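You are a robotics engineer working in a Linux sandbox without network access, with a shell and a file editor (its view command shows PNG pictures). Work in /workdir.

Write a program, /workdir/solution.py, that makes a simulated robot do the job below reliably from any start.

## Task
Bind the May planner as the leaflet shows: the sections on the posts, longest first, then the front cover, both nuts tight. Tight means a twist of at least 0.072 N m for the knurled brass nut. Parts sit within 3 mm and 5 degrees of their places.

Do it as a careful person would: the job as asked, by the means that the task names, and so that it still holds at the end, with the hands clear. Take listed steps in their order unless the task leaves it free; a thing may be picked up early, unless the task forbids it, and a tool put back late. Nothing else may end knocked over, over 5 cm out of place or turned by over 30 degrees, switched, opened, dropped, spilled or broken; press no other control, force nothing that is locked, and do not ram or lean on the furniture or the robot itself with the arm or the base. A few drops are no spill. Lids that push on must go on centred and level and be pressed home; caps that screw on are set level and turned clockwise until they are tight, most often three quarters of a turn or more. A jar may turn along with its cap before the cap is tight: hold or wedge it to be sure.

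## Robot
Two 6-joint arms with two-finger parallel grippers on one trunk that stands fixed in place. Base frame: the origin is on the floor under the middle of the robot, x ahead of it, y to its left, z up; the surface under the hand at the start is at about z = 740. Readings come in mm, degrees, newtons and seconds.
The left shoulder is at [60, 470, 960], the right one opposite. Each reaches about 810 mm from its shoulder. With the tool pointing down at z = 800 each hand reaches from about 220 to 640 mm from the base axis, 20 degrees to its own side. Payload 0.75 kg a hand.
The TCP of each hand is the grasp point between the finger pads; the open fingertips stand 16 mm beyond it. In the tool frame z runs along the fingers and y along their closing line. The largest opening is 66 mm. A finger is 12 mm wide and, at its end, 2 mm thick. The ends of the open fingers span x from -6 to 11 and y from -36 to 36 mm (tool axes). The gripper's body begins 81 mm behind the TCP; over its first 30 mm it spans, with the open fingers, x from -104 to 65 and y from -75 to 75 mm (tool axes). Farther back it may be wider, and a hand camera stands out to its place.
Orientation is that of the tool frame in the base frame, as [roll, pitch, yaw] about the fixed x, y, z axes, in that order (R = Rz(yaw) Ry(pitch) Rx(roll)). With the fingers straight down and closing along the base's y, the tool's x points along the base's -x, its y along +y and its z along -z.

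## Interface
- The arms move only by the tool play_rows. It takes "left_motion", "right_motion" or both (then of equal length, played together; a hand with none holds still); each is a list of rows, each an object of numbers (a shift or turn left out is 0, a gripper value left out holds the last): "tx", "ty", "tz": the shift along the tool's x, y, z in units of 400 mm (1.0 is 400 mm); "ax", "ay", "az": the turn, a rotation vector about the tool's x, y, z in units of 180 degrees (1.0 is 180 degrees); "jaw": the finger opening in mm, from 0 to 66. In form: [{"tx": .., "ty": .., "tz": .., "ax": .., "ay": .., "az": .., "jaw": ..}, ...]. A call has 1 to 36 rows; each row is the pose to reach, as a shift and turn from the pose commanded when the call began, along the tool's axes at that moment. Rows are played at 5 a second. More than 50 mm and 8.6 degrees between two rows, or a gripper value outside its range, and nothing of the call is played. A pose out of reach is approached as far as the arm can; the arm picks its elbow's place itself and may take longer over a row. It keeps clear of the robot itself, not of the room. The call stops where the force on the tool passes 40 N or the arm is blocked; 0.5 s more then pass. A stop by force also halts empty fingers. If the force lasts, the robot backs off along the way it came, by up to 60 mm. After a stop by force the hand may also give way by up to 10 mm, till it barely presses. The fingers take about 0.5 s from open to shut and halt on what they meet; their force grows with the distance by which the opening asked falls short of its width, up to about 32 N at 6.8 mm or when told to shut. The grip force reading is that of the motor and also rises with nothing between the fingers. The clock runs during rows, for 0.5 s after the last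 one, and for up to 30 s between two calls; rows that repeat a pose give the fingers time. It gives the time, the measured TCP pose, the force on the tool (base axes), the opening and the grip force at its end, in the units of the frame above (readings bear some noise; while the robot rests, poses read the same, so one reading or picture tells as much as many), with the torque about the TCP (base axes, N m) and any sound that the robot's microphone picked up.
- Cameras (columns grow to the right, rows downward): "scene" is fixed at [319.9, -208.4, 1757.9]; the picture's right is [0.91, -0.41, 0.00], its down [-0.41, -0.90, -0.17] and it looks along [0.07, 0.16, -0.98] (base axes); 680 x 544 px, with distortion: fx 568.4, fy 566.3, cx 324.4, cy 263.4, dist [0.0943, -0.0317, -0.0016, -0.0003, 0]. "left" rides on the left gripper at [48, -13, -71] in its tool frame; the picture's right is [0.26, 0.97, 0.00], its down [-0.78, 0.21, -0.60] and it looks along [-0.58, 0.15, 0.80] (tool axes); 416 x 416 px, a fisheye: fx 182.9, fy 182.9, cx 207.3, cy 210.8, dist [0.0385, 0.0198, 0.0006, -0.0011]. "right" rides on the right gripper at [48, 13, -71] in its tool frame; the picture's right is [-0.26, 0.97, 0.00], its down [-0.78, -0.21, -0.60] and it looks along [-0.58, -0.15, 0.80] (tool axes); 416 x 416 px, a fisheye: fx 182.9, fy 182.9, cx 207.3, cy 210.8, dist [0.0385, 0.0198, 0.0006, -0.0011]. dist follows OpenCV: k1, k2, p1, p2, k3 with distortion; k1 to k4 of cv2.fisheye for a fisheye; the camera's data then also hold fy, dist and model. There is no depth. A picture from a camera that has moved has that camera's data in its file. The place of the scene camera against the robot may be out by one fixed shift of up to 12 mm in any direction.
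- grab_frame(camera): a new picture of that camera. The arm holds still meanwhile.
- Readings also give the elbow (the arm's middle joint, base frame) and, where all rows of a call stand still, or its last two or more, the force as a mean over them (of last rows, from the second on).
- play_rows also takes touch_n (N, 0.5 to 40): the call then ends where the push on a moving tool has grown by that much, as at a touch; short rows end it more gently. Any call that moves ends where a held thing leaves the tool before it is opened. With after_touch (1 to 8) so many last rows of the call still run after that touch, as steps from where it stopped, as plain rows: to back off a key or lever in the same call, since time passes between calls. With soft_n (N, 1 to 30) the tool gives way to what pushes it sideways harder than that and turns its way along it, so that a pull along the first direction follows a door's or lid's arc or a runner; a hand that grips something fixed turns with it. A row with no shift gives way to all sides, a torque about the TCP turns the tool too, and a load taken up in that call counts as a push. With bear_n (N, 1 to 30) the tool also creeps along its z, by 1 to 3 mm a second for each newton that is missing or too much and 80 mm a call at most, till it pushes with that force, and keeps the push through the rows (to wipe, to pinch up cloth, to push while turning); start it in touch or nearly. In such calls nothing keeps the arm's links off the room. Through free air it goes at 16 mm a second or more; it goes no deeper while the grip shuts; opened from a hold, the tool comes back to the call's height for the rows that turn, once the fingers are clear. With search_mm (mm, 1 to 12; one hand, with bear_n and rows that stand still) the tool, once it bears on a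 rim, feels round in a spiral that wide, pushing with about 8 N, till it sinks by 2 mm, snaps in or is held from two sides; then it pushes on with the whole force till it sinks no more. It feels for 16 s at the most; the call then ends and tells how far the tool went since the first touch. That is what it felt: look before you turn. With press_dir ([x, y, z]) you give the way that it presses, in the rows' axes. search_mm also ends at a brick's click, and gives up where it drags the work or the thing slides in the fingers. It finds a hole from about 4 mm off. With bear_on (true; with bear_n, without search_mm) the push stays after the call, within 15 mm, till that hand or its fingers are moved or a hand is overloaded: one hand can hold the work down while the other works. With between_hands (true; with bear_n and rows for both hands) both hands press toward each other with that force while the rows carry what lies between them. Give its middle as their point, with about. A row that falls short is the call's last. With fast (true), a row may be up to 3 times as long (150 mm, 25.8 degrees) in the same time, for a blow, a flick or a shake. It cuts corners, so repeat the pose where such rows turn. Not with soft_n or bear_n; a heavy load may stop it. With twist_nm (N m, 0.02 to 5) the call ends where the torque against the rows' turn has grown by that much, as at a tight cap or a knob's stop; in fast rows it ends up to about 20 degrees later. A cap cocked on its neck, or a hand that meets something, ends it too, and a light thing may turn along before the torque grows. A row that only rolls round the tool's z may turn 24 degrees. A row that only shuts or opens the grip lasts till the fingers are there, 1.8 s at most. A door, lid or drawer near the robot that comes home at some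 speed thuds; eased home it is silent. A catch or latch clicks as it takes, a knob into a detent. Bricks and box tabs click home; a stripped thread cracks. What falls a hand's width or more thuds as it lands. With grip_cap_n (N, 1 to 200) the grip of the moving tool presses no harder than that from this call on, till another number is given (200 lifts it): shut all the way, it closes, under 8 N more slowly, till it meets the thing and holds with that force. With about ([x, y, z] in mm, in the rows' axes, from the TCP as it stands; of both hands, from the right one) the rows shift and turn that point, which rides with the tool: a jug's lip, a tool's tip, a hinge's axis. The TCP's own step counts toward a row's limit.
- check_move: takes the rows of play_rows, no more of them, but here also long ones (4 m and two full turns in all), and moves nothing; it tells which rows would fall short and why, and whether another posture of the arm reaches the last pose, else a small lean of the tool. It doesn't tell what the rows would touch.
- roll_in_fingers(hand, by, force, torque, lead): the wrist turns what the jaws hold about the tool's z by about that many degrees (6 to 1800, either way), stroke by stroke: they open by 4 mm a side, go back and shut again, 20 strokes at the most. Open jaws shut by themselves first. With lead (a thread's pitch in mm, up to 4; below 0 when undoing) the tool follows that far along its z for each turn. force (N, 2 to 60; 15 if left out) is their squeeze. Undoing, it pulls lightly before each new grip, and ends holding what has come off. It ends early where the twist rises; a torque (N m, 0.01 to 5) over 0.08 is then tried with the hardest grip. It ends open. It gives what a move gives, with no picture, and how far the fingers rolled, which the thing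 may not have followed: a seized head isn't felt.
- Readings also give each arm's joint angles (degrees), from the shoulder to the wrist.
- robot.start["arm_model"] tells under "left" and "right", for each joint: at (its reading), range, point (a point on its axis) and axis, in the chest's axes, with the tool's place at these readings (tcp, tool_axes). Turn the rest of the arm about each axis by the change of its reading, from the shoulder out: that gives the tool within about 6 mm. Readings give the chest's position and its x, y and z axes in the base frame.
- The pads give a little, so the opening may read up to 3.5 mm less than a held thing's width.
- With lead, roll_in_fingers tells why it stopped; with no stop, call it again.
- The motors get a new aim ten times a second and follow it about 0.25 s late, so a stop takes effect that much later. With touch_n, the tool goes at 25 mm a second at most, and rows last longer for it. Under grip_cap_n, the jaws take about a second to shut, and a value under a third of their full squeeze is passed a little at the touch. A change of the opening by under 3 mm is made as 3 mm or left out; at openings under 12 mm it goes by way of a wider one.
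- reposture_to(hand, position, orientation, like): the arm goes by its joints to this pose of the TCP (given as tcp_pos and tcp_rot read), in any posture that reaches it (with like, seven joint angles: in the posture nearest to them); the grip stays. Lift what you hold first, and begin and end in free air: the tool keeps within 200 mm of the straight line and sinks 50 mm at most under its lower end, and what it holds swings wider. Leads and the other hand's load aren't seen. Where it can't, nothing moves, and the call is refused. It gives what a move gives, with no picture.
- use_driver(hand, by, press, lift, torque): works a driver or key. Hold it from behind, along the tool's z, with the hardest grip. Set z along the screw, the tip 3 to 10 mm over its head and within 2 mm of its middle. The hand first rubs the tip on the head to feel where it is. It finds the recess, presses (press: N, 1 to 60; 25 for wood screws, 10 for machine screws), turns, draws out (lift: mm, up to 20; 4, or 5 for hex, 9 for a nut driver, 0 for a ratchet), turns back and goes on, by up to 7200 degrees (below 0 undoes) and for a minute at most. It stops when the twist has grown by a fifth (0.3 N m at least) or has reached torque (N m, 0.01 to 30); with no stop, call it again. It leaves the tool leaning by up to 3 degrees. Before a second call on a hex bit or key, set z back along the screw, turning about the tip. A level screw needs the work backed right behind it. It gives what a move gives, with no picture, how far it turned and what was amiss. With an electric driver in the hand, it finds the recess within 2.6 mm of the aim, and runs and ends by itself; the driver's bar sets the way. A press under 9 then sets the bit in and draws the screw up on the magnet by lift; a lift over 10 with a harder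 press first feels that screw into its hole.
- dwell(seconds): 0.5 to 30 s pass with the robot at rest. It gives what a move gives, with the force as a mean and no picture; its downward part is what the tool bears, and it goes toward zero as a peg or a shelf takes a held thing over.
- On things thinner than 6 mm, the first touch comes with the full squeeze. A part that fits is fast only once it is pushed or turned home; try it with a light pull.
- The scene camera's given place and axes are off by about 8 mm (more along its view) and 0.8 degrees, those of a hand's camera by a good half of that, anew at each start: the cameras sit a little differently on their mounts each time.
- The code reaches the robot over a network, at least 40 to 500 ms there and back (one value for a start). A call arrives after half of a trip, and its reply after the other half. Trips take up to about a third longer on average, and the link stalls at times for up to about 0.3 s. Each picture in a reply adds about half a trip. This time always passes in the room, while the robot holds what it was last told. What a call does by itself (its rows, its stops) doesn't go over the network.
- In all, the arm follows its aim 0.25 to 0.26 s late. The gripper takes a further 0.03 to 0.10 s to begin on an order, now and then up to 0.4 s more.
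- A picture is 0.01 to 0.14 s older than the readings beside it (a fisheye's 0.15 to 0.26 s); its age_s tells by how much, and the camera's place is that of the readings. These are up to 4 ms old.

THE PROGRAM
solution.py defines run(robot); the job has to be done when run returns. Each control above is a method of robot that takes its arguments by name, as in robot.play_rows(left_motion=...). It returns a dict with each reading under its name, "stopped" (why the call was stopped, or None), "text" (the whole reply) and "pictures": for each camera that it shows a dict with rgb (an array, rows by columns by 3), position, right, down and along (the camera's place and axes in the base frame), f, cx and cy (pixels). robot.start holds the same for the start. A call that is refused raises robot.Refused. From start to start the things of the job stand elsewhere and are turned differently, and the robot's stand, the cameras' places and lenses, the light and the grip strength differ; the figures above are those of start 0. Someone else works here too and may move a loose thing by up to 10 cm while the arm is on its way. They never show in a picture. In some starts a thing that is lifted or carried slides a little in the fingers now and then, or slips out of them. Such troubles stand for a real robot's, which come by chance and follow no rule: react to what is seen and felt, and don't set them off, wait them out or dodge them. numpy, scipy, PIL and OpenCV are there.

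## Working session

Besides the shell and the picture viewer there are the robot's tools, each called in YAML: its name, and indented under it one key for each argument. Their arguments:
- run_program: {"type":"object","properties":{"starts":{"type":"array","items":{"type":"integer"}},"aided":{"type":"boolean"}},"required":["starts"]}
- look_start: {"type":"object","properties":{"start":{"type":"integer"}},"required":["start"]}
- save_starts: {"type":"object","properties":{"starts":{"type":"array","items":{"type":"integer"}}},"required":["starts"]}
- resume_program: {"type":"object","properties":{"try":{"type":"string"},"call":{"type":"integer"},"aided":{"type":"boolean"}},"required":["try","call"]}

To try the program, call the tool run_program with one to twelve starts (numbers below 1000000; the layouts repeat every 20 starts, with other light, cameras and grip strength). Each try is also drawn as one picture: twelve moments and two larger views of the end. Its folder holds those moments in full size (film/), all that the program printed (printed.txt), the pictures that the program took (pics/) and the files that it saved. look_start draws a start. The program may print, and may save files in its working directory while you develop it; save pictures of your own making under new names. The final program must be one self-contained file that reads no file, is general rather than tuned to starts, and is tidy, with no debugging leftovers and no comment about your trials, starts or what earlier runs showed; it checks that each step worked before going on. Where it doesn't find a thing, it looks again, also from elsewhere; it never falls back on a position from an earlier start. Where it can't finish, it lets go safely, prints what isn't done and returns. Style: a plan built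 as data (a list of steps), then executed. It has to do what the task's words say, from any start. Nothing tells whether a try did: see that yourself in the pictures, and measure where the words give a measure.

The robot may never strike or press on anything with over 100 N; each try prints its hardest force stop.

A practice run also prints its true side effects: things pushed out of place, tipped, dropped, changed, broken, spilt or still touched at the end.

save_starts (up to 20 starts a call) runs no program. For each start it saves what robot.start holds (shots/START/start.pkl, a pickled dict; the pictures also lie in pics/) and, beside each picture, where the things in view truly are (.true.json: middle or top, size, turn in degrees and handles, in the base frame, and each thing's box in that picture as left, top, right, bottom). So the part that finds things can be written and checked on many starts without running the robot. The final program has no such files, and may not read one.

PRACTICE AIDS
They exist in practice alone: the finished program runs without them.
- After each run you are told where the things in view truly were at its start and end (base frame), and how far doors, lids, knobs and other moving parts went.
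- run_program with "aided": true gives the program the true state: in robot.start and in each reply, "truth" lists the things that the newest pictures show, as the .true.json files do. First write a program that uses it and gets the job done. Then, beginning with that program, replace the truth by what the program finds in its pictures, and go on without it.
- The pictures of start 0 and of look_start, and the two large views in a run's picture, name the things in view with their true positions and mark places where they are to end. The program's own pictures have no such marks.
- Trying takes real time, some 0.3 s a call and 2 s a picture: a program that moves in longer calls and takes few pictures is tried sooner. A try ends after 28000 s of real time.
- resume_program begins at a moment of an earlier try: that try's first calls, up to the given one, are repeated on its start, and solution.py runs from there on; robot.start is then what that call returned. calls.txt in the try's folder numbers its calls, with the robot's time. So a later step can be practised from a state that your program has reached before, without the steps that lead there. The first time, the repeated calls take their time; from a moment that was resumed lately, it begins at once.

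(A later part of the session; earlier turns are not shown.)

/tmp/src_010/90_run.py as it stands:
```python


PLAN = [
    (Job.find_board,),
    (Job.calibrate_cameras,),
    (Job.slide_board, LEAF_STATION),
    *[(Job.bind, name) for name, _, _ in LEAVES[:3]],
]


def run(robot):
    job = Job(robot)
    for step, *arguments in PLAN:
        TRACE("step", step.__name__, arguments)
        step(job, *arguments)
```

```bash
cd /workdir && wc -l src/*.py dev/*.py && cat src/00_head.py src/10_geom.py && cat dev/trace.py dev/build.py
```

```text
   61 src/00_head.py
   77 src/10_geom.py
  252 src/20_view.py
  212 src/30_arm.py
  138 src/40_board.py
  135 src/50_parts.py
  503 src/60_job.py
   39 src/90_run.py
   54 dev/base0.py
   11 dev/build.py
   12 dev/calls.py
   13 dev/draw.py
   22 dev/e1.py
   16 dev/e2.py
   26 dev/e3.py
   18 dev/e4.py
   27 dev/e5.py
   34 dev/e6.py
    4 dev/e7.py
   22 dev/e8.py
    4 dev/ed.py
   23 dev/kin0.py
   14 dev/leads.py
    4 dev/lib.py
    9 dev/mont.py
   24 dev/replay.py
   13 dev/t1.py
   10 dev/t2.py
   13 dev/t_nut.py
   89 dev/trace.py
   20 dev/vis0.py
 1899 total
import cv2
import numpy as np
from scipy.spatial import ConvexHull
from scipy.spatial.transform import Rotation

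# The robot
JOINTS = [0, 1, 3, 4, 5, 6]
FRICTION = np.radians([0.25, 0.6, 0.3, 0.15, 0.1, 0.2])
SAG = np.radians([0, 0.9, 0.5, 0, 0.1, 0])
MOST_SAG = np.radians(3)
WRIST = 200
MOST_ROWS, REST_ROWS, ROW_TURN, ROW_ROLL = 36, 3, 6.0, 20.0
FREE_PACE, CARRY_PACE, NEAR_PACE, FINE_PACE = 28.0, 18.0, 5.0, 1.5
OPEN, HARDEST_GRIP, TOUCH = 66, 200, 4
ATTEMPTS = 6
LENS_CIRCLE = 0.505
EDGE_NOISE = 0.35
FINGER_TIP = (3.4, 0, 16.3)
FINGER_OUTLINE = (  # from, to (y outward from the pad), the share that is used, the free side
    ((8.21, -0.04, 16.25), (-1.45, -0.04, 16.25), (0.25, 0.75), (0, 0, 1)),
    ((-1.45, -0.04, 16.25), (-25.91, 6.78, -50.76), (0.05, 0.9), (-1, 0, 0)),
    ((8.21, 2.09, 16.25), (16.99, 21.16, -27.48), (0.06, 0.75), (1, 1, 0)))
FINGER_SOLIDS = (
    [(8.2, 0, 16.3), (-1.5, 0, 16.3), (8.2, 2.1, 16.3), (-1.5, 2.1, 16.3), (18, 5.5, -35), (18, 24, -35),
     (-27, 6.5, -53), (-27, 26, -53), (18, 7, -75), (18, 27, -75), (-20, 7, -75), (-20, 27, -75)],
    [(18, 6, -33), (18, 27, -33), (24, 6, -38), (24, 27, -38), (26, 6, -46), (26, 27, -46),
     (24, 6, -53), (24, 27, -53), (18, 6, -58), (18, 27, -58)])
PALM_SOLID = [(x, y, z) for x in (-104, 15) for y in (-75, 75) for z in (-70, -100)]

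# The binding board, in its own frame: the origin is the middle of its top
TABLE_HEIGHT = 740
BOARD_SIZE = (330, 740, 9)
CRADLE_X, CRADLE_HALF_WIDTH, CRADLE_ENDS, CRADLE_TOP = 50, 35.8, (84, 108.3), 15
BACK_BOARD_LENGTH = 200
STACK_TOP, POST_TOP = 46, 53
POSTS = np.array([(68, 86, POST_TOP), (68, 12, POST_TOP)])

# The planner's parts; a leaf's frame lies on its top, in the middle of its punched end
LEAF_WIDTH = 55
HOLES, HOLE_RADIUS = ((18, -14), (18, -88)), 3
BETWEEN_HOLES = np.r_[np.mean(HOLES, 0), 0]
LEAF_REST, MOST_DROOP = 9, 16
NUT_RADIUS, NUT_RIM, NUT_HEIGHT = 8, 7.05, 12
COVER = "front cover"
LEAVES = (  # name, length, thickness
    ("blue section", 196, 4), ("purple section", 184, 4), ("orange section", 172, 4),
    ("yellow section", 160, 4), ("green section", 148, 4), ("red section", 136, 4),
    ("pink section", 124, 4), (COVER, 112, 3))

# How the job is done
LEAF_STATION, NUT_STATION = (395, -40), (395, 75)
SURVEY = (375, 175, 25)  # distance from the middle, height, lean
SEARCH = ((0, 375, 175), (0, 180, 150), (-90, 300, 130), (90, 300, 130), (0, 460, 150))
SLIDE_LEAN, SLIDE_SQUEEZE = 22, 30
LEAF_LEAN, LEAF_GRIP, LEAF_FORCE, TIP_BELOW = 18, 60, 18, 0.5
WIGGLES = (2, 3, 4, 5, 6, 6, 6, 6)
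NUT_SEARCH = ((-50, 40), (-50, -60), (-50, 150), (-120, 40), (-50, 260), (-50, -140), (110, 120))
NUT_OPENING, NUT_FORCE, NUT_IN_PADS = 30, 21, 2
STROKE, MOST_STROKES = 270, 14
SEATED_TWIST, FINAL_TWIST = 0.07, 0.125
CARRY_HEIGHT = 90


# ---------------------------------------------------------------- geometry

X, Y, Z = np.eye(3)


def unit(v):
    return v / np.maximum(np.linalg.norm(v, axis=-1, keepdims=True), 1e-12)


def pose(shift=(0, 0, 0), turn=(0, 0, 0)):
    """A 4 x 4 pose from a shift and a rotation vector in degrees."""
    T = np.eye(4)
    T[:3, :3] = Rotation.from_rotvec(np.asarray(turn, float), degrees=True).as_matrix()
    T[:3, 3] = shift
    return T


def frame(origin, x, y, z):
    """The pose nearest to the given origin and axes."""
    u, _, vt = np.linalg.svd(np.column_stack([x, y, z]))
    T = pose(origin)
    T[:3, :3] = u @ vt
    return T


def inv(T):
    I = np.eye(4)
    I[:3, :3] = T[:3, :3].T
    I[:3, 3] = -T[:3, :3].T @ T[:3, 3]
    return I


def apply(T, points):
    return np.asarray(points, float) @ T[:3, :3].T + T[:3, 3]


def raised(T, height):
    return pose(height * Z) @ T


def turn_of(T):
    return Rotation.from_matrix(T[:3, :3]).as_rotvec(degrees=True)


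def six(T):
    """Shift and rotation vector of a pose as one vector."""
    return np.r_[T[:3, 3], turn_of(T)]


def between(A, B, share):
    T = A @ pose(turn=share * turn_of(inv(A) @ B))
    T[:3, 3] = A[:3, 3] + share * (B[:3, 3] - A[:3, 3])
    return T


def heading(T):
    return np.degrees(np.arctan2(T[1, 0] - T[0, 1], T[0, 0] + T[1, 1]))


def tilt(T):
    return np.degrees(np.arccos(np.clip(abs(T[2, 2]), 0, 1)))


def wrap(angle, period=360.0):
    return (angle + period / 2) % period - period / 2


def spread(*sigmas):
    """A covariance from standard deviations."""
    return np.diag(np.square(np.array(sigmas, float)))


def lattice(*spans):
    """All shifts on a grid; each span is (half width, step) along one axis."""
    return np.stack(np.meshgrid(*[np.arange(-half, half + 0.01, step) for half, step in spans]), -1).reshape(-1, 3)

import pickle, os, time, traceback
DBG=open(os.environ.get('DBG','dbg.txt'),'w'); SHOTS=[]; STATE={'calls':0,'pics':0}
def P(*a):
    print(f"[{STATE['calls']}/{STATE['pics']}]",*a,file=DBG); DBG.flush()
def delta(A,B,pivot=(0,0,0)): return six(inv(A@pose(pivot))@B@pose(pivot))
def TRACE(tag,*a):
    if tag=='track':
        arm,view,fit,edges,hid=a; t0=inv(view.board)@inv(arm.mount); t1=inv(fit.T)@inv(arm.mount)
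        P(tag,arm.side,f'{fit.used}/{fit.seen} {fit.rms:.2f} at',t1[:3,3].round(0),'inn',np.r_[t1[:3,3]-t0[:3,3],turn_of(t1@inv(t0))].round(1),'sig',fit.sigma[:3].round(1))
        e=edges.moved(fit.T); SHOTS.append((tag,STATE['pics'],view,e.point[view.visible(e.point,hid)]))
    elif tag in('leaf','held','seated','nutfit'):
        arm,view,fit,edges,hid,guess=a
        P(tag,arm.side,f'{fit.used}/{fit.seen} {fit.rms:.2f} inn',delta(guess,fit.T,(0,-51,0) if tag!='nutfit' else (0,0,0)).round(1),'sig',fit.sigma.round(1))
        e=edges.moved(fit.T); SHOTS.append((tag,STATE['pics'],view,e.point[view.visible(e.point,hid)]))
    elif tag=='head':
        if os.environ.get('V'): P(tag,f'{a[0].used}/{a[0].seen}',six(a[1]).round(0),a[2])
    elif tag=='miss':
        arm,A,B=a; P(tag,(A[:3,3]-B[:3,3]).round(1),turn_of(A@inv(B)).round(1),'z %.1f'%A[2,3],'F',arm.force)
    elif tag=='lower':
        arm,miss,yaw,push,lag=a; P('  low',miss.round(1),'yaw %.2f push %.1f lag %.1f'%(yaw,push,lag))
    elif tag=='holes': P(tag,a[0].round(1).ravel(),'push %.1f'%a[1])
    elif tag=='step': P(tag,*a); snap(); STATE['done']+=1
    elif tag=='board': P(tag,six(a[0]).round(1))
    elif tag=='mount': P(tag,a[0].side,a[1].used,'%.2f'%a[1].rms,inv(a[1].T)[:3,3])
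    elif tag=='slide': P(tag,*[f'{arm.read[:3,3].round(1)} F{arm.force.round(0)} '+(str(a[1][arm].round(1)) if len(a)>1 else '') for arm in a[0].arms])
    elif tag=='grip': P(tag,a[0].jaw,six(inv(a[1])).round(1))
    else: P(tag,*a)

class Packer(pickle.Pickler):
    def persistent_id(s,o):
        if isinstance(o,Recorder): return 'robot'
        if isinstance(o,type) and globals().get(o.__name__) is o and o.__name__[0].isupper() and o.__name__ not in('Rotation','ConvexHull'): return o.__name__
class Unpacker(pickle.Unpickler):
    def persistent_load(s,k): return STATE['robot'] if k=='robot' else globals()[k]
def snap():
    with open(STATE.get('dir','.')+f"/snap_{STATE['calls']}.pkl",'wb') as f:
        Packer(f).dump((STATE['done'],STATE['calls'],STATE['pics'],STATE['job'].__dict__))
_init=Job.__init__
def _keep(self,robot):
    STATE['job']=self; _init(self,robot)
    if STATE.get('snap'):
        done,STATE['calls'],STATE['pics'],d=Unpacker(open(STATE['snap'],'rb')).load()
        for old,new in zip(d['arms'],self.arms):
            for k,v in new.__dict__.items(): old.__dict__.setdefault(k,v)
        for n,old in d['leaves'].items():
            for k,v in self.leaves[n].__dict__.items():
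                if k!='T': setattr(old,k,v)
        d['board'].edges=self.board.edges
        self.__dict__.update(d); STATE['done']=done; del PLAN[:done]
        if globals().get('experiment'): PLAN[:]=[('experiment',experiment)]; globals()['ATTEMPTS']=1
Job.__init__=_keep
class Recorder:
    def __init__(s,robot,past=(),snap=None):
        s.robot=robot; s.past=list(past); s.log=[]
        if s.past: _,kw,s.start=s.past.pop(0); snap=kw.get('snap')
        elif snap: s.start=load_log(os.path.dirname(snap)+'/log.pkl')[0][2]
        else: s.start=robot.start
        STATE.update(snap=snap,robot=s,done=0)
        s.log.append(('start',{'snap':snap},s.start)); s.Refused=getattr(robot,'Refused',RuntimeError)
    def __getattr__(s,name):
        def call(**kw):
            if s.past:
                n,_,r=s.past.pop(0)
                if n!=name: raise SystemExit(f'replay diverged: {n} vs {name}')
            elif s.robot is None: raise SystemExit('replay over')
            else: r=getattr(s.robot,name)(**kw)
            STATE['calls']+=1; STATE['pics']+=name=='grab_frame'
            s.log.append((name,kw,r))
            for l in r['text'].split('\n'):
                if any(w in l for w in('sound','heard','micro')): P('SOUND',l)
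            return r
        return call
    def dump(s):
        out=[]
        for n,kw,r in s.log:
            r=dict(r); r['pictures']={c:dict(p,rgb=cv2.imencode('.png',p['rgb'])[1]) for c,p in r.get('pictures',{}).items() if c!='scene'}; out.append((n,kw,r))
        pickle.dump(out,open('log.pkl','wb'))
def load_log(fn):
    L=pickle.load(open(fn,'rb'))
    for n,kw,r in L:
        for p in r['pictures'].values(): p['rgb']=cv2.imdecode(p['rgb'],1)
    return L
_run=run
def run(robot):
    rec=Recorder(robot,snap=SNAP)
    try: _run(rec); snap()
    except Exception: P(traceback.format_exc()); print(traceback.format_exc()[-400:])
    finally: rec.dump()
# usage: build.py [final | RUN NCALLS [experiment.py]]
import sys,glob,re,os
src=''.join(open(f).read() for f in sorted(glob.glob('/workdir/src/*.py')))
if len(sys.argv)>1 and sys.argv[1]=='final':
    src=''.join(l for l in src.splitlines(True) if not l.strip().startswith('TRACE('))
else:
    snap=f'/workdir/runs/{sys.argv[1]}/snap_{sys.argv[2]}.pkl' if len(sys.argv)>2 else None
    assert not snap or os.path.exists(snap),snap
    src+='\nnp.set_printoptions(precision=2,suppress=True,linewidth=200)\nSNAP=%r\n'%(snap,)+open('/workdir/dev/trace.py').read()
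    if len(sys.argv)>3: src+='\n'+open(sys.argv[3]).read()
compile(src,'solution.py','exec'); open('/workdir/solution.py','w').write(src)
```

```bash
cd /workdir && cat src/30_arm.py
```

```text
# ---------------------------------------------------------------- arms

class Setback(Exception):
    """Something went wrong that another attempt may put right."""


def expect(holds, otherwise):
    if not holds:
        raise Setback(otherwise)


class Chain:
    """An arm's kinematics, in the frame of its readings."""

    def __init__(self, start, side):
        model = start["arm_model"][side]
        chest = frame(start["chest position"], *start["chest axes"])
        self.rest = np.radians(model["at"])[JOINTS]
        self.limits = np.radians(model["range"])[JOINTS]
        self.points = apply(chest, model["point"])[JOINTS]
        self.axes = unit(np.array(model["axis"])[JOINTS] @ chest[:3, :3].T)
        self.tool = chest @ frame(model["tcp"], *model["tool_axes"])
        self.shoulder = self.points[1]
        self.spin = np.sign(self.axes[5] @ self.tool[:3, 2])

    def forward(self, q):
        """The tool's pose at these joint angles, and the Jacobian there."""
        turns = Rotation.from_rotvec(self.axes * (q - self.rest)[:, None]).as_matrix()
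        T, axes, points = np.eye(4), [], []
        for axis, point, turn in zip(self.axes, self.points, turns):
            axes.append(T[:3, :3] @ axis)
            points.append(apply(T, point))
            link = np.eye(4)
            link[:3, :3], link[:3, 3] = turn, point - turn @ point
            T = T @ link
        T = T @ self.tool
        return T, np.vstack([np.cross(axes, T[:3, 3] - np.array(points)).T, np.array(axes).T])

    def solve(self, goal, q):
        """The joint angles nearest to q that reach the goal, or come closest to it."""
        weight = np.array([1, 1, 1, 200, 200, 200])
        for _ in range(40):
            T, J = self.forward(q)
            miss = np.r_[goal[:3, 3] - T[:3, 3], np.radians(turn_of(goal @ inv(T)))] * weight
            J = J * weight[:, None]
            step = np.linalg.solve(J.T @ J + 25 * np.eye(6), J.T @ miss)
            q = np.clip(q + step * min(1, 0.3 / max(abs(step).max(), 1e-9)), *self.limits.T)
            if abs(step).max() < 2e-5:
                break
        return q


class Arm:
    """One arm with its camera.

    The joints are soft and stick, so each aim leads the wanted pose by the sag that was last
    seen and by the friction in the direction of travel. The readings are off from the truth
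    in a smooth way, so each picture of the board leaves an anchor that ties them to it.
    """

    def __init__(self, robot, side):
        self.robot, self.side = robot, side
        self.sign = 1 if side == "left" else -1
        self.chain = Chain(robot.start, side)
        self.note(robot.start)
        self.aim = self.goal = self.read
        self.sag, self.slack, self.unloaded = -SAG, np.zeros(6), self.force[2]
        self.given_mount = inv(self.read) @ View(robot.start["pictures"][side]).read
        self.mount = self.given_mount
        self.anchor, self.anchors = None, []
        self.load = self.held = self.source = None

    def note(self, reply):
        self.read = pose(reply[self.side + "_tcp_pos"])
        self.read[:3, :3] = Rotation.from_euler("xyz", reply[self.side + "_tcp_rot"], degrees=True).as_matrix()
        self.q = self.chain.solve(self.read, np.radians(reply[self.side + "_joint angles"])[JOINTS])
        self.jaw = reply[self.side + "_gripper_width"]
        self.force = np.array(reply[self.side + "_force"])
        self.twist = reply[self.side + "_wrist_torque"][2]

    @property
    def push(self):
        return self.force[2] - self.unloaded

    @property
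    def rolled(self):
        """How far the last joint is turned clockwise from the middle of its range."""
        return self.chain.spin * np.degrees(self.q[5])

    def aims(self, path):
        """The poses to command so that the readings follow the path."""
        q, aims = self.chain.solve(self.goal, self.q), []
        for T in path:
            ahead = self.chain.solve(T, q)
            self.slack = np.clip(self.slack + 6 * (ahead - q), -FRICTION, FRICTION)
            aims.append(self.chain.forward(ahead + self.sag + self.slack)[0])
            q = ahead
        self.goal = path[-1]
        return aims

    def learn_sag(self):
        lead = self.chain.solve(self.aim, self.q) - self.q - self.slack
        self.sag, self.goal, self.unloaded = np.clip(lead, -MOST_SAG, MOST_SAG), self.read, self.force[2]

    def halt(self):
        """After a stop the robot holds the tool where it is."""
        self.aim, self.goal = self.chain.forward(self.q + self.sag + self.slack)[0], self.read

    def reaches(self, goal):
        miss = six(inv(goal) @ self.chain.forward(self.chain.solve(goal, self.q))[0])
        return np.linalg.norm(miss[:3]) < 3 and np.linalg.norm(miss[3:]) < 2

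    def swing(self, point, shift, turn):
        """The turn about the wrist that shifts a point sideways and turns it about the vertical."""
        (x, y, z), spin = point - apply(self.read, -WRIST * Z), np.radians(turn)
        wrist = apply(self.aim, -WRIST * Z)
        return pose(wrist, np.degrees([(spin * x - shift[1]) / z, (spin * y + shift[0]) / z, spin])) @ pose(-wrist)

    def nudge(self, point, shift, turn, wiggle=0):
        """Shift a point that rides with the tool a little, and turn it about the vertical.

        All but the way down is left to the wrist, whose joints stick far less than the others.
        With wiggle, the point weaves by that many mm to all sides on its way.
        """
        swing = self.swing(point, shift, turn)
        aim = raised(swing @ self.aim, min(0, shift[2] - (apply(swing, point) - point)[2]))
        lead = six(inv(self.read) @ aim)
        expect(np.linalg.norm(lead[:3]) < 40 and np.linalg.norm(lead[3:]) < 9, "the arm doesn't follow")
        count, aims = 24 if wiggle else 1 + int(np.linalg.norm(shift) / FINE_PACE), []
        for share in np.arange(1, count + 1) / count:
            x, y, yaw = wiggle * np.array([1, 0.7, 0.15]) * np.sin(np.pi * share * np.array([8, 3, 5]))
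            aims.append(self.swing(point, (x, y), yaw) @ between(self.aim, aim, share))
        play({self: aims + [aim]})
        self.goal = self.read

    def grip(self, jaw, **options):
        play({self: [self.aim] * 6}, jaw, **options)
        self.goal = self.read

    def roll(self, turn, rest=1, **options):
        """Roll the tool clockwise, by its last joint alone."""
        count = max(1, int(np.ceil(abs(turn) / ROW_ROLL)))
        aims = [self.aim @ pose(turn=turn * (k + 1) / count * Z) for k in range(count)]
        play({self: aims + aims[-1:] * rest}, **options)
        self.goal = self.read

    def roll_to(self, angle, **options):
        self.roll(angle - self.rolled, **options)

    def jump(self, goal):
        """Go through free air by the joints; this also makes the aim known again."""
        q = self.chain.solve(goal, self.q)
        like = np.insert(np.degrees(q), 2, 0.0)
        aim = self.chain.forward(q - SAG)[0]
        self.note(self.robot.reposture_to(
            hand=self.side, position=aim[:3, 3].tolist(), like=like.tolist(),
            orientation=Rotation.from_matrix(aim[:3, :3]).as_euler("xyz", degrees=True).tolist()))
        self.aim, self.goal, self.sag, self.slack = aim, self.read, -SAG, np.zeros(6)

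    def picture(self):
        view = View(self.robot.grab_frame(camera=self.side)["pictures"][self.side])
        view.mask_hand(inv(self.mount), self.jaw)
        self.read = view.read @ inv(self.given_mount)
        return view

    def plane(self, T):
        """The turn of the arm's own vertical plane when the tool is at T."""
        out = apply(T, -WRIST * Z) - self.chain.shoulder
        return pose(turn=np.degrees(np.arctan2(out[1], out[0])) * Z)[:3, :3]


def drive(routes, pace=FREE_PACE, jaw=None, free=True):
    """Take arms together through waypoints (poses as read); pace is in mm a row.

    A free move touches nothing, so it comes to rest and shows how far the arm sags.
    """
    paths = {arm: [] for arm in routes}
    corners = {arm: [arm.goal] + list(route) for arm, route in routes.items()}
    for k in range(len(next(iter(routes.values())))):
        legs = np.array([six(inv(c[k]) @ c[k + 1]) for c in corners.values()])
        count = int(np.ceil(max(np.linalg.norm(legs[:, :3], axis=1).max() / pace,
                                np.linalg.norm(legs[:, 3:], axis=1).max() / ROW_TURN, 1)))
        for arm, c in corners.items():
            paths[arm] += [between(c[k], c[k + 1], (i + 1) / count) for i in range(count)]
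    play({arm: arm.aims(path + path[-1:] * REST_ROWS * free) for arm, path in paths.items()}, jaw)
    if free:
        for arm in routes:
            arm.learn_sag()


def play(aims, jaw=None, **options):
    """Command each arm's poses, one a row."""
    robot = next(iter(aims)).robot
    for first in range(0, len(next(iter(aims.values()))), MOST_ROWS):
        parts = {arm: poses[first:first + MOST_ROWS] for arm, poses in aims.items()}
        reply = robot.play_rows(**options, **{arm.side + "_motion": [row(inv(arm.aim) @ T, jaw) for T in part]
                                              for arm, part in parts.items()})
        for arm, part in parts.items():
            arm.aim = part[-1]
            arm.note(reply)
            if reply["stopped"]:
                arm.halt()
        if reply["stopped"]:
            raise Setback(reply["stopped"])


def row(step, jaw):
    values = np.r_[step[:3, 3] / 400, turn_of(step) / 180]
    entry = dict(zip(("tx", "ty", "tz", "ax", "ay", "az"), values.tolist()))
    return entry if jaw is None else dict(entry, jaw=float(jaw))
```

```bash
cd /workdir && sed -n 1,270p src/60_job.py
```

```text
# ---------------------------------------------------------------- the job

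def hand(arm, point, lean, at=(0, 0, 0), roll=0):
    """The tool leaning to its own side, with its point 'at' on the given point; unrolled, it closes along x."""
    s, c = np.sin(np.radians(lean)), np.cos(np.radians(lean))
    T = frame(point, (0, -arm.sign * c, s), -arm.sign * X, (0, -arm.sign * s, -c))
    return T @ pose(turn=roll * Z) @ pose(-np.asarray(at, float))


def upright(point):
    """The tool pointing straight down and closing along y."""
    return pose(point, 180 * Y)


class Job:
    """The steps of the job. Poses are in the board's frame."""

    def __init__(self, robot):
        self.robot = robot
        self.arms = self.left, self.right = Arm(robot, "left"), Arm(robot, "right")
        self.board = Board(self.arms)
        self.leaves = {entry[0]: Leaf(*entry) for entry in LEAVES}
        self.stack, self.capped = [], set()
        self.home = None

    # -- moving

    def where(self, arm):
        return self.board.true_of(arm, arm.read)

    def go(self, arm, *poses, **options):
        drive({arm: [self.board.read_of(arm, T) for T in poses]}, **options)

    def go_both(self, place, **options):
        drive({arm: [self.board.read_of(arm, place(arm))] for arm in self.arms}, **options)

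    def rise(self, arm, height):
        """Lift the tool straight up to a height over the board."""
        T = self.where(arm)
        if T[2, 3] < height - 3:
            self.go(arm, raised(T, min(14, height - T[2, 3])), pace=NEAR_PACE, free=False)
            self.go(arm, raised(T, height - T[2, 3]), pace=CARRY_PACE)

    def travel(self, arm, T, **options):
        """Go to T over the top of everything on the board."""
        expect(arm.reaches(self.board.read_of(arm, T)), "a place is out of the arm's reach")
        self.rise(arm, CARRY_HEIGHT)
        self.go(arm, raised(T, max(0, CARRY_HEIGHT - T[2, 3])), T, pace=CARRY_PACE, **options)

    def withdraw(self, arm):
        """Let go and take the hand back over its own end of the board."""
        arm.grip(min(OPEN, arm.jaw + 15))
        arm.load = None
        self.rise(arm, CARRY_HEIGHT)
        if arm.sign * arm.rolled > 0:
            arm.roll_to(-60 * arm.sign)
        self.travel(arm, self.survey_pose(arm), jaw=OPEN)

    def lower(self, arm, goal, point, gate=0.0, within=0.45, span=0):
        """Let the tool down to the goal step by step, keeping its point over its place there.

        The last 'gate' mm are begun only once all within 'span' of the point is in line.
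        It ends early where the tool meets something, and returns how far short that is.
        """
        target, waits, lag = apply(goal, point), 0, 0
        for _ in range(60):
            now = self.where(arm)
            miss, yaw = apply(now, point) - target, heading(now @ inv(goal))
            TRACE("lower", arm, miss, yaw, arm.push, lag)
            if miss[2] < 0.4 or arm.push > 3 * TOUCH or (arm.push > TOUCH and lag > 2):
                break
            room, gain = miss[2] - gate, 1.0
            if room > 0.6:
                down, gain = min(room, 3.5), 1.0 if gate else 0.5
            elif room < -1.5:
                down, gain = min(miss[2], 1.5), 0.5
            elif np.linalg.norm(miss[:2]) + span * abs(np.radians(yaw)) < within or waits > 7:
                down = min(miss[2], 1.5)
            else:
                down, waits = 0, waits + 1
            before = arm.read[2, 3]
            arm.nudge(apply(arm.read, point), self.board.T[:3, :3] @ np.r_[-gain * miss[:2], -down], -gain * yaw)
            lag = max(0, 0.8 * lag + down - (before - arm.read[2, 3]))
        return miss[2]

    # -- looking

    def solids(self):
        return ([leaf.solid(leaf.T) for leaf in self.leaves.values() if leaf.T is not None]
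                + [Nut.solid(pose((*POSTS[number, :2], STACK_TOP + NUT_HEIGHT))) for number in self.capped])

    def survey_pose(self, arm):
        out, height, lean = SURVEY
        return hand(arm, (0, arm.sign * out, height), lean)

    def note_leaves(self, view):
        """Note the loose leaves that a picture shows."""
        for name, T in find_leaves(view, self.leaves.values()).items():
            if self.leaves[name] not in self.stack:
                self.leaves[name].T = T

    def look(self, arm):
        view = self.board.glance(arm)
        self.board.track(arm, view, self.solids())
        return view

    def sight_board(self):
        """Search for the board in a picture from each hand."""
        if self.left.anchor:
            views = [self.board.glance(arm) for arm in self.arms]
            cameras, doubt = [self.board.T @ inv(view.board) for view in views], spread(10, 10, 4, 1.5, 1.5, 2)
        else:
            views = [arm.picture() for arm in self.arms]
            cameras, doubt = [view.read for view in views], spread(22, 22, 8, 4, 4, 5)
        guess = search_board(views, cameras)
        if guess is None:
            return False
        self.board.suppose(guess, views, cameras, doubt)
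        if not all([self.board.track(arm, view, self.solids()) for arm, view in zip(self.arms, views)]):
            return False
        self.board.register()
        TRACE("board", self.board.T)
        for view in views:
            self.note_leaves(view)
        return True

    def survey(self, shift=np.eye(4)):
        """Find the board anew from over both its ends; shift is how it should have moved."""
        for lift in (0, 40, 80):
            self.go_both(lambda arm: shift @ raised(self.survey_pose(arm), lift), jaw=OPEN)
            before = self.board.T @ shift
            if self.sight_board():
                return
            shift = inv(self.board.T) @ before
        raise Setback("the binding board can't be made out")

    # -- the board

    def find_board(self):
        out, height, lean = SURVEY
        for x, lift in ((470, 30), (400, 80), (520, 80)):
            for arm in self.arms:
                arm.anchor = None
                arm.jump(hand(arm, (x, arm.sign * out - 30, TABLE_HEIGHT + height + lift), lean))
            if self.sight_board():
                return
        raise Setback("the binding board isn't to be seen")

    def calibrate_cameras(self):
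        """Find where each camera sits on its hand, from its fingers' outline over the bare table."""
        waiting = list(self.arms)
        for x, out in ((0, 90), (60, 110), (-60, 70)):
            fits = {arm: Fit(inv(arm.given_mount), spread(5, 5, 6, 0.35, 0.35, 0.35), 0, 0, 0) for arm in waiting}
            for jaw in (OPEN, 44):
                self.go_both(lambda arm: hand(arm, (x, arm.sign * (BOARD_SIZE[1] / 2 + out), 80), 0), jaw=jaw)
                for arm, fit in fits.items():
                    view, edges = arm.picture(), finger_edges(arm.jaw)
                    view.free = view.lens
                    T = fit.T if fit.used else view.best_shift(fit.T, edges[::2], lattice((16, 2), (16, 2), (20, 2)))
                    fits[arm] = view.fit(T, edges, fit.cov, (5, 3, 2, 2))
            for arm, fit in fits.items():
                TRACE("mount", arm, fit)
                if fit.share > 0.8 and fit.rms < 0.3:
                    arm.mount = inv(fit.T)
                    waiting.remove(arm)
            if not waiting:
                self.survey()
                self.home = self.board.T
                return
        raise Setback("a hand's camera can't be calibrated")

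    def slide_board(self, place):
        """Take the board between both hands by its ends and slide it over the table."""
        goal = self.home if place is None else pose((*place, self.board.T[2, 3]))
        for _ in range(3):
            self.carry_board(goal)
            self.survey(inv(self.board.T) @ goal)
            miss = six(inv(goal) @ self.board.T)
            if np.linalg.norm(miss[:2]) < 14 and abs(miss[5]) < 3:
                return
        raise Setback("the board won't slide to its place")

    def carry_board(self, goal):
        """Press the pad of each hand's outer finger on an end of the board and take it along."""
        start, table = self.board.T, -BOARD_SIZE[2]

        def pad(arm, gap, z):
            tip = FINGER_TIP + arm.sign * OPEN / 2 * Y
            return hand(arm, (0, arm.sign * (BOARD_SIZE[1] / 2 + gap), z), SLIDE_LEAN, tip, 90 * arm.sign)

        self.go_both(lambda arm: pad(arm, 14, 60), jaw=OPEN)
        self.go_both(lambda arm: pad(arm, 14, table + 16), pace=NEAR_PACE)
        self.go_both(lambda arm: pad(arm, 14, table + 6), pace=3)
        floor = dict.fromkeys(self.arms, table + 6)
        for _ in range(6):
            if all(arm.force[2] > TOUCH for arm in self.arms):
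                break
            for arm in self.arms:
                floor[arm] -= 2 * (arm.force[2] <= TOUCH)
            self.go_both(lambda arm: pad(arm, 14, floor[arm]), pace=2, free=False)
            TRACE("slide", self)
        self.go_both(lambda arm: pad(arm, -SLIDE_SQUEEZE, floor[arm] + 3), pace=4, free=False)
        TRACE("slide", self)
        grip = {arm: inv(start) @ arm.read for arm in self.arms}
        lead = {arm: (arm.goal - arm.read)[:3, 3] for arm in self.arms}
        count = int(np.ceil(np.linalg.norm(goal[:2, 3] - start[:2, 3]) / 20))
        for k in range(count + 1):
            T = between(start, goal, min(1, (k + 1) / count))
            drive({arm: [pose(lead[arm]) @ T @ grip[arm]] for arm in self.arms}, pace=4, free=False)
            miss = {arm: (T @ grip[arm] - arm.read)[:3, 3] for arm in self.arms}
            TRACE("slide", self, miss)
            for arm in self.arms:
                along = np.mean([m[1] for m in miss.values()])
                lead[arm] += 0.7 * np.clip((miss[arm][0], along, miss[arm][2] + arm.force[2] / 8), -8, 8)
        drive({arm: [pose(10 * arm.sign * goal[:3, 1] + 2 * Z) @ arm.read] for arm in self.arms}, pace=4, free=False)
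        TRACE("slide", self)
        drive({arm: [raised(arm.goal, 70)] for arm in self.arms}, pace=CARRY_PACE)

    # -- the leaves

    def seat(self, leaf):
        """The leaf's pose on top of the stack."""
        top = CRADLE_TOP + sum(other.thickness for other in self.stack) + leaf.thickness
        return pose((CRADLE_X, BACK_BOARD_LENGTH / 2, top))

    @staticmethod
    def hover(leaf, gap):
        """The leaf's pose with its underside this far over the posts."""
        return pose((CRADLE_X, BACK_BOARD_LENGTH / 2, POST_TOP + gap + leaf.thickness))

    def hanging(self, leaf):
        """The leaf's pose if it is caught on the posts' steps and droops on its other side."""
        gap = STACK_TOP + leaf.thickness - self.seat(leaf)[2, 3]
        droop = min(MOST_DROOP, np.degrees(gap / (LEAF_WIDTH / 2 + BETWEEN_HOLES[0])))
        return raised(self.seat(leaf), gap) @ pose(BETWEEN_HOLES, -droop * Y) @ pose(-BETWEEN_HOLES)

    @staticmethod
    def grasp(arm, leaf):
        """The tool's pose in the leaf's frame."""
        return hand(arm, (0, -LEAF_GRIP, -leaf.thickness - TIP_BELOW), LEAF_LEAN, FINGER_TIP)

    def sight_posts(self):
        """While the cradle is still bare, learn which readings put each hand over the posts."""
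        leaf = self.leaves[COVER]
        for arm in self.arms:
            for gap in (60, 8):
                self.go(arm, self.hover(leaf, gap) @ self.grasp(arm, leaf), pace=CARRY_PACE)
                expect(self.board.track(arm, self.board.glance(arm), self.solids()), "the cradle isn't to be seen")
            self.travel(arm, self.survey_pose(arm))

    def search_leaf(self, leaf):
        """Look for a leaf from over all parts of the board."""
        for x, out, height in SEARCH:
            for arm in self.arms:
                if leaf.T is None:
                    self.travel(arm, hand(arm, (x, arm.sign * out, height), SURVEY[2]), jaw=OPEN)
                    self.note_leaves(self.look(arm))
                    self.travel(arm, self.survey_pose(arm))
        expect(leaf.T is not None, f"the {leaf.name} isn't to be seen")

    def bind(self, name):
        leaf = self.leaves[name]
        self.search_leaf(leaf)
        arm = self.left if apply(leaf.T, leaf.middle)[1] > 40 else self.right
        self.pick_leaf(arm, leaf)
        self.thread_leaf(arm, leaf)
        self.release_leaf(arm, leaf)
        self.travel(arm, self.survey_pose(arm))
```

```bash
cd /workdir && sed -n 271,503p src/60_job.py; cat src/90_run.py
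```

```text
    def pick_leaf(self, arm, leaf):
        grasp, T, leaf.T = self.grasp(arm, leaf), leaf.T, None
        self.travel(arm, raised(T @ grasp, 65), jaw=OPEN)
        for height, doubt in ((24, spread(6, 6, 4, 2, 2, 3)), (8, spread(2, 2, 1.5, 1, 1, 1))):
            view = self.board.glance(arm)
            fit = view.fit_wide(view.board @ T, leaf.edges, doubt, pivot=leaf.middle)
            TRACE("leaf", arm, view, fit, leaf.edges, (), view.board @ T)
            expect(fit.used > 60 and fit.share > 0.7, f"the {leaf.name} isn't where it was")
            T = inv(view.board) @ fit.T
            self.go(arm, raised(T @ grasp, height), pace=NEAR_PACE)
        self.lower(arm, T @ grasp, FINGER_TIP, gate=5, within=1.5)
        arm.grip(LEAF_WIDTH - 10, grip_cap_n=LEAF_FORCE)
        expect(abs(arm.jaw - LEAF_WIDTH) < 3.5, f"the fingers missed the {leaf.name}")
        arm.load, arm.held, arm.source = leaf, inv(self.where(arm)) @ T, T
        TRACE("grip", arm, arm.held)
        self.rise(arm, CARRY_HEIGHT)

    def watch_leaf(self, arm, leaf):
        """Measure how the leaf sits in the fingers, and where they are; returns the leaf's pose."""
        expect(abs(arm.jaw - LEAF_WIDTH) < 3.5, f"the {leaf.name} slipped out")
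        view, guess = self.board.glance(arm), inv(arm.mount) @ arm.held
        for doubt in (spread(1, 2, 1.5, 2, 1, 1), spread(2, 8, 3, 8, 3, 3)):
            fit = view.fit_wide(guess, leaf.edges, doubt, pivot=(0, -LEAF_GRIP, 0))
            TRACE("held", arm, view, fit, leaf.edges, (), guess)
            if fit.used > 50 and fit.share > 0.55:
                arm.held = arm.mount @ fit.T
                self.board.track(arm, view, self.solids(), [leaf.solid(arm.held)])
                return self.where(arm) @ arm.held
        raise Setback(f"the {leaf.name} can't be made out in the fingers")

    def thread_leaf(self, arm, leaf):
        """Bring the leaf's holes over the tips of the posts and on to their shanks."""
        self.go(arm, self.hover(leaf, 28) @ inv(arm.held), pace=CARRY_PACE)
        self.watch_leaf(arm, leaf)
        for _ in range(3):
            self.go(arm, self.hover(leaf, 22) @ inv(arm.held), self.hover(leaf, 9) @ inv(arm.held), pace=3)
            if tilt(self.watch_leaf(arm, leaf)) < 2.5:
                self.lower(arm, self.hover(leaf, -4) @ inv(arm.held), apply(arm.held, BETWEEN_HOLES), 5.5, span=37)
                if self.ease_leaf(arm, leaf):
                    return
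            self.rise(arm, CARRY_HEIGHT)
        raise Setback(f"the {leaf.name} won't go on the posts")

    def ease_leaf(self, arm, leaf):
        """Wiggle the leaf under a light push past the step below the posts' tips; tells whether it went.

        The cover's seat lies too close under the step to tell the two apart, so it gets all wiggles.
        """
        for size in WIGGLES:
            T = self.watch_leaf(arm, leaf)
            miss = apply(T, [(*hole, -leaf.thickness) for hole in HOLES]) - POSTS
            height = POST_TOP + miss[:, 2].max()
            TRACE("holes", miss, arm.push)
            if height > POST_TOP - 1 and size > WIGGLES[1] or abs(miss[:, :2]).max() > HOLE_RADIUS:
                return False
            if height < STACK_TOP - 1:
                return True
            shift = np.r_[-0.5 * miss[:, :2].mean(0), -3.5 * (arm.push < TOUCH and tilt(T) < 3.5)]
            arm.nudge(apply(arm.read @ arm.held, BETWEEN_HOLES), self.board.T[:3, :3] @ shift, -0.5 * heading(T), size)
        return leaf.name == COVER and height < STACK_TOP + 3

    def release_leaf(self, arm, leaf):
        """Run the leaf down the posts, let it go and see that it lies on the stack."""
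        seat, held, point = self.seat(leaf), arm.held, apply(arm.held, BETWEEN_HOLES)
        fingers = max(0, 1.5 - apply(inv(held), FINGER_TIP)[2] - leaf.thickness)
        for size in WIGGLES:
            if self.lower(arm, raised(seat, fingers + 0.5) @ inv(held), point) < 3:
                break
            arm.nudge(apply(arm.read, point), np.zeros(3), 0, size)
        else:
            raise Setback(f"the {leaf.name} jams on the posts")
        arm.grip(OPEN)
        arm.load = None
        self.go(arm, self.hover(leaf, 9) @ inv(held), pace=NEAR_PACE)
        view, hanging = self.board.glance(arm), self.hanging(leaf)
        self.board.track(arm, view, self.solids() + [leaf.solid(seat), leaf.solid(hanging)])
        fit = max((view.fit(view.board @ T, leaf.edges, doubt, (4, 3, 2), pivot=leaf.middle)
                   for T, doubt in ((seat, spread(1, 1, 1.5, 1, 1, 1)), (hanging, spread(1, 1, 3, 2, 4, 1)))),
                  key=lambda fit: fit.used)
        TRACE("seated", arm, view, fit, leaf.edges, (), view.board @ seat)
        leaf.T = inv(view.board) @ fit.T
        miss = apply(leaf.T, leaf.middle) - apply(seat, leaf.middle)
        expect(fit.share > 0.5 and abs(miss).max() < 3 and tilt(leaf.T) < 2.8,
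               f"the {leaf.name} doesn't lie on the stack")
        self.stack.append(leaf)

    # -- the nuts

    def search_nut(self, arm):
        """The pose of a loose nut."""
        for x, y in NUT_SEARCH:
            over = upright((x, y, 125))
            if arm.reaches(self.board.read_of(arm, over)):
                self.travel(arm, over, jaw=NUT_OPENING)
                found = find_nuts(self.look(arm), self.solids())
                if found:
                    return max(found, key=lambda T: T[1, 3])
        raise Setback("no loose nut is to be seen")

    def fit_nut(self, arm, view, guess, doubt):
        """The nut's pose in the camera's frame."""
        edges = Nut.outline(guess)
        reach = 2 * np.sqrt(doubt[0, 0])
        start = view.best_shift(guess, edges, lattice((reach, 0.5), (reach, 0.5), (0, 1)))
        fit = view.fit(start, edges, doubt, (3, 2, 2), noise=0.6)
        TRACE("nutfit", arm, view, fit, edges, (), guess)
        expect(fit.used >= 10 and fit.share > 0.6, "the nut isn't where it was")
        return fit.T

    def pick_nut(self, arm):
        """Take a nut with the fingertips down on the board, which tells how deep it sits in them."""
        T, held = self.search_nut(arm), pose((NUT_IN_PADS, 0, FINGER_TIP[2] - NUT_HEIGHT), 180 * Y)
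        self.travel(arm, raised(T @ inv(held), 45))
        for doubt, height in ((4, 22), (2, 16)):
            view = self.look(arm)
            T = inv(view.board) @ self.fit_nut(arm, view, view.board @ T, spread(doubt, doubt, 0.3, 0.1, 0.1, 0.1))
            T = pose(T[:3, 3])
            self.go(arm, raised(T @ inv(held), height), pace=NEAR_PACE)
        short = self.lower(arm, raised(T @ inv(held), -6), held[:3, 3], gate=12, within=0.7)
        expect(abs(short - 6) < 4.5, "the fingers didn't reach the board beside the nut")
        arm.grip(NUT_RADIUS, grip_cap_n=NUT_FORCE)
        expect(abs(arm.jaw - Nut.width) < 3, "the fingers missed the nut")
        arm.load, arm.held, arm.source = Nut, held, self.where(arm) @ held
        self.watch_nut(arm, self.board.glance(arm))
        self.rise(arm, CARRY_HEIGHT)

    def watch_nut(self, arm, view):
        """Measure how the nut sits in the fingers; returns how far it has moved in them."""
        expect(abs(arm.jaw - Nut.width) < 3, "the nut slipped out")
        view.free, before = view.lens, arm.held
        arm.held = arm.mount @ self.fit_nut(arm, view, inv(arm.mount) @ before, spread(1.5, 0.2, 0.2, 0.1, 0.1, 0.1))
        TRACE("in hand", arm.held[:3, 3])
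        return np.linalg.norm((arm.held - before)[:3, 3])

    def set_nut(self, arm, post):
        """Set the nut over the post's tip."""
        def over(gap):
            return pose(post + (gap + NUT_HEIGHT) * Z) @ inv(arm.held)

        for _ in range(2):
            self.go(arm, over(35), pace=CARRY_PACE)
            expect(self.watch_nut(arm, self.look(arm)) < 1.2, "the nut has shifted in the fingers")
            self.go(arm, over(10), pace=3)
            self.look(arm)
            short = self.lower(arm, over(-8), apply(arm.held, -NUT_HEIGHT * Z), gate=9.5)
            TRACE("set", short - 8)
            if 3 < short < 7.1:
                arm.load = None
                return
        raise Setback("the nut won't go on the post")

    def return_to_nut(self, arm, post):
        """Let go of the nut on the post, roll back and put the open fingers round it again."""
        arm.grip(NUT_OPENING)
        arm.roll_to(-STROKE / 2)
        point, target = np.array([NUT_IN_PADS, 0, FINGER_TIP[2]]), np.r_[post[:2], STACK_TOP + 3]
        for _ in range(8):
            now = self.where(arm)
            miss = apply(now, point) - target
            TRACE("  centre", miss.round(1))
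            if miss[2] < -2 or np.linalg.norm(miss[:2]) > 5:
                self.go(arm, pose((*-miss[:2], max(0, 1 - miss[2]))) @ now, pace=2)
            elif miss[2] > 2.5:
                self.lower(arm, pose(Z - miss) @ now, point)
            elif np.linalg.norm(miss[:2]) > 1:
                arm.nudge(apply(arm.read, point), self.board.T[:3, :3] @ np.r_[-miss[:2], 0], 0)
            else:
                break
        expect(abs(miss).max() < 4, "the fingers don't get round the nut")

    @staticmethod
    def grip_nut(arm, force):
        """Shut the fingers; tells whether they met a nut."""
        arm.grip(NUT_RADIUS - 2, grip_cap_n=force)
        return abs(arm.jaw - Nut.width) < 3

    def tighten_nut(self, arm):
        """Turn on by small steps; tells whether the nut took the full twist, over the joint's own friction."""
        twists = []
        for _ in range(6):
            arm.roll(1.5, rest=3)
            twists.append(arm.twist)
        friction = np.mean(twists[1:])
        expect(self.grip_nut(arm, HARDEST_GRIP), "the fingers missed the nut on its post")
        for _ in range(24):
            arm.roll(2, rest=3)
            twists.append(arm.twist)
            if np.mean(twists[-3:]) - friction >= FINAL_TWIST:
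                TRACE("twists", np.round(twists, 2))
                return True
        TRACE("twists", np.round(twists, 2))
        return False

    def fasten(self, number):
        arm, post = self.left, POSTS[number]
        if number in self.capped:
            self.travel(arm, upright(post + 30 * Z), jaw=NUT_OPENING)
            self.look(arm)
            self.return_to_nut(arm, post)
            if not self.grip_nut(arm, NUT_FORCE):
                self.capped.discard(number)
                raise Setback("the nut has come off its post")
        else:
            self.pick_nut(arm)
            self.set_nut(arm, post)
            self.capped.add(number)
        for _ in range(MOST_STROKES):
            try:
                arm.roll_to(STROKE / 2, twist_nm=SEATED_TWIST)
                TRACE("stroke", arm.jaw, arm.twist, arm.force)
            except Setback:
                TRACE("stroke stopped", arm.jaw, arm.twist, arm.rolled.round())
                self.return_to_nut(arm, post)
                if self.tighten_nut(arm):
                    self.withdraw(arm)
                    return
            self.return_to_nut(arm, post)
            expect(self.grip_nut(arm, NUT_FORCE), "the fingers missed the nut on its post")
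        raise Setback("the nut doesn't get tight")

    # -- after a setback

    def recover(self):
        """Put down what a hand still holds and take both hands out of the way."""
        for arm in self.arms:
            arm.goal = arm.read
            if arm.load and abs(arm.jaw - arm.load.width) < 3.5:
                down = arm.source @ inv(arm.held)
                self.travel(arm, raised(down, 12))
                self.lower(arm, down, FINGER_TIP)
            if arm.anchor:
                self.withdraw(arm)


PLAN = [
    ("find the binding board", Job.find_board),
    ("calibrate the cameras", Job.calibrate_cameras),
    ("bring the board within both hands' reach", Job.slide_board, LEAF_STATION),
    ("sight the posts", Job.sight_posts),
    *[(f"put the {name} on the posts", Job.bind, name) for name, _, _ in LEAVES],
    ("bring the posts within upright reach", Job.slide_board, NUT_STATION),
    ("screw the first nut tight", Job.fasten, 0),
    ("screw the second nut tight", Job.fasten, 1),
    ("slide the board back to its place", Job.slide_board, None),
]


def attempt(robot, step, *arguments):
    """Try a step once; returns what went wrong, or None."""
    try:
        step(*arguments)
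    except (Setback, robot.Refused) as setback:
        TRACE("SETBACK", setback)
        return str(setback)
    return None


def run(robot):
    job = Job(robot)
    for done, (title, step, *arguments) in enumerate(PLAN):
        TRACE("step", title)
        for _ in range(ATTEMPTS):
            fault = attempt(robot, step, job, *arguments)
            if fault is None:
                break
            print(f"Trying to {title}: {fault}")
            attempt(robot, job.recover)
        else:
            print("Not done:", "; ".join(entry[0] for entry in PLAN[done:]))
            return
    print("The planner is bound.")
```

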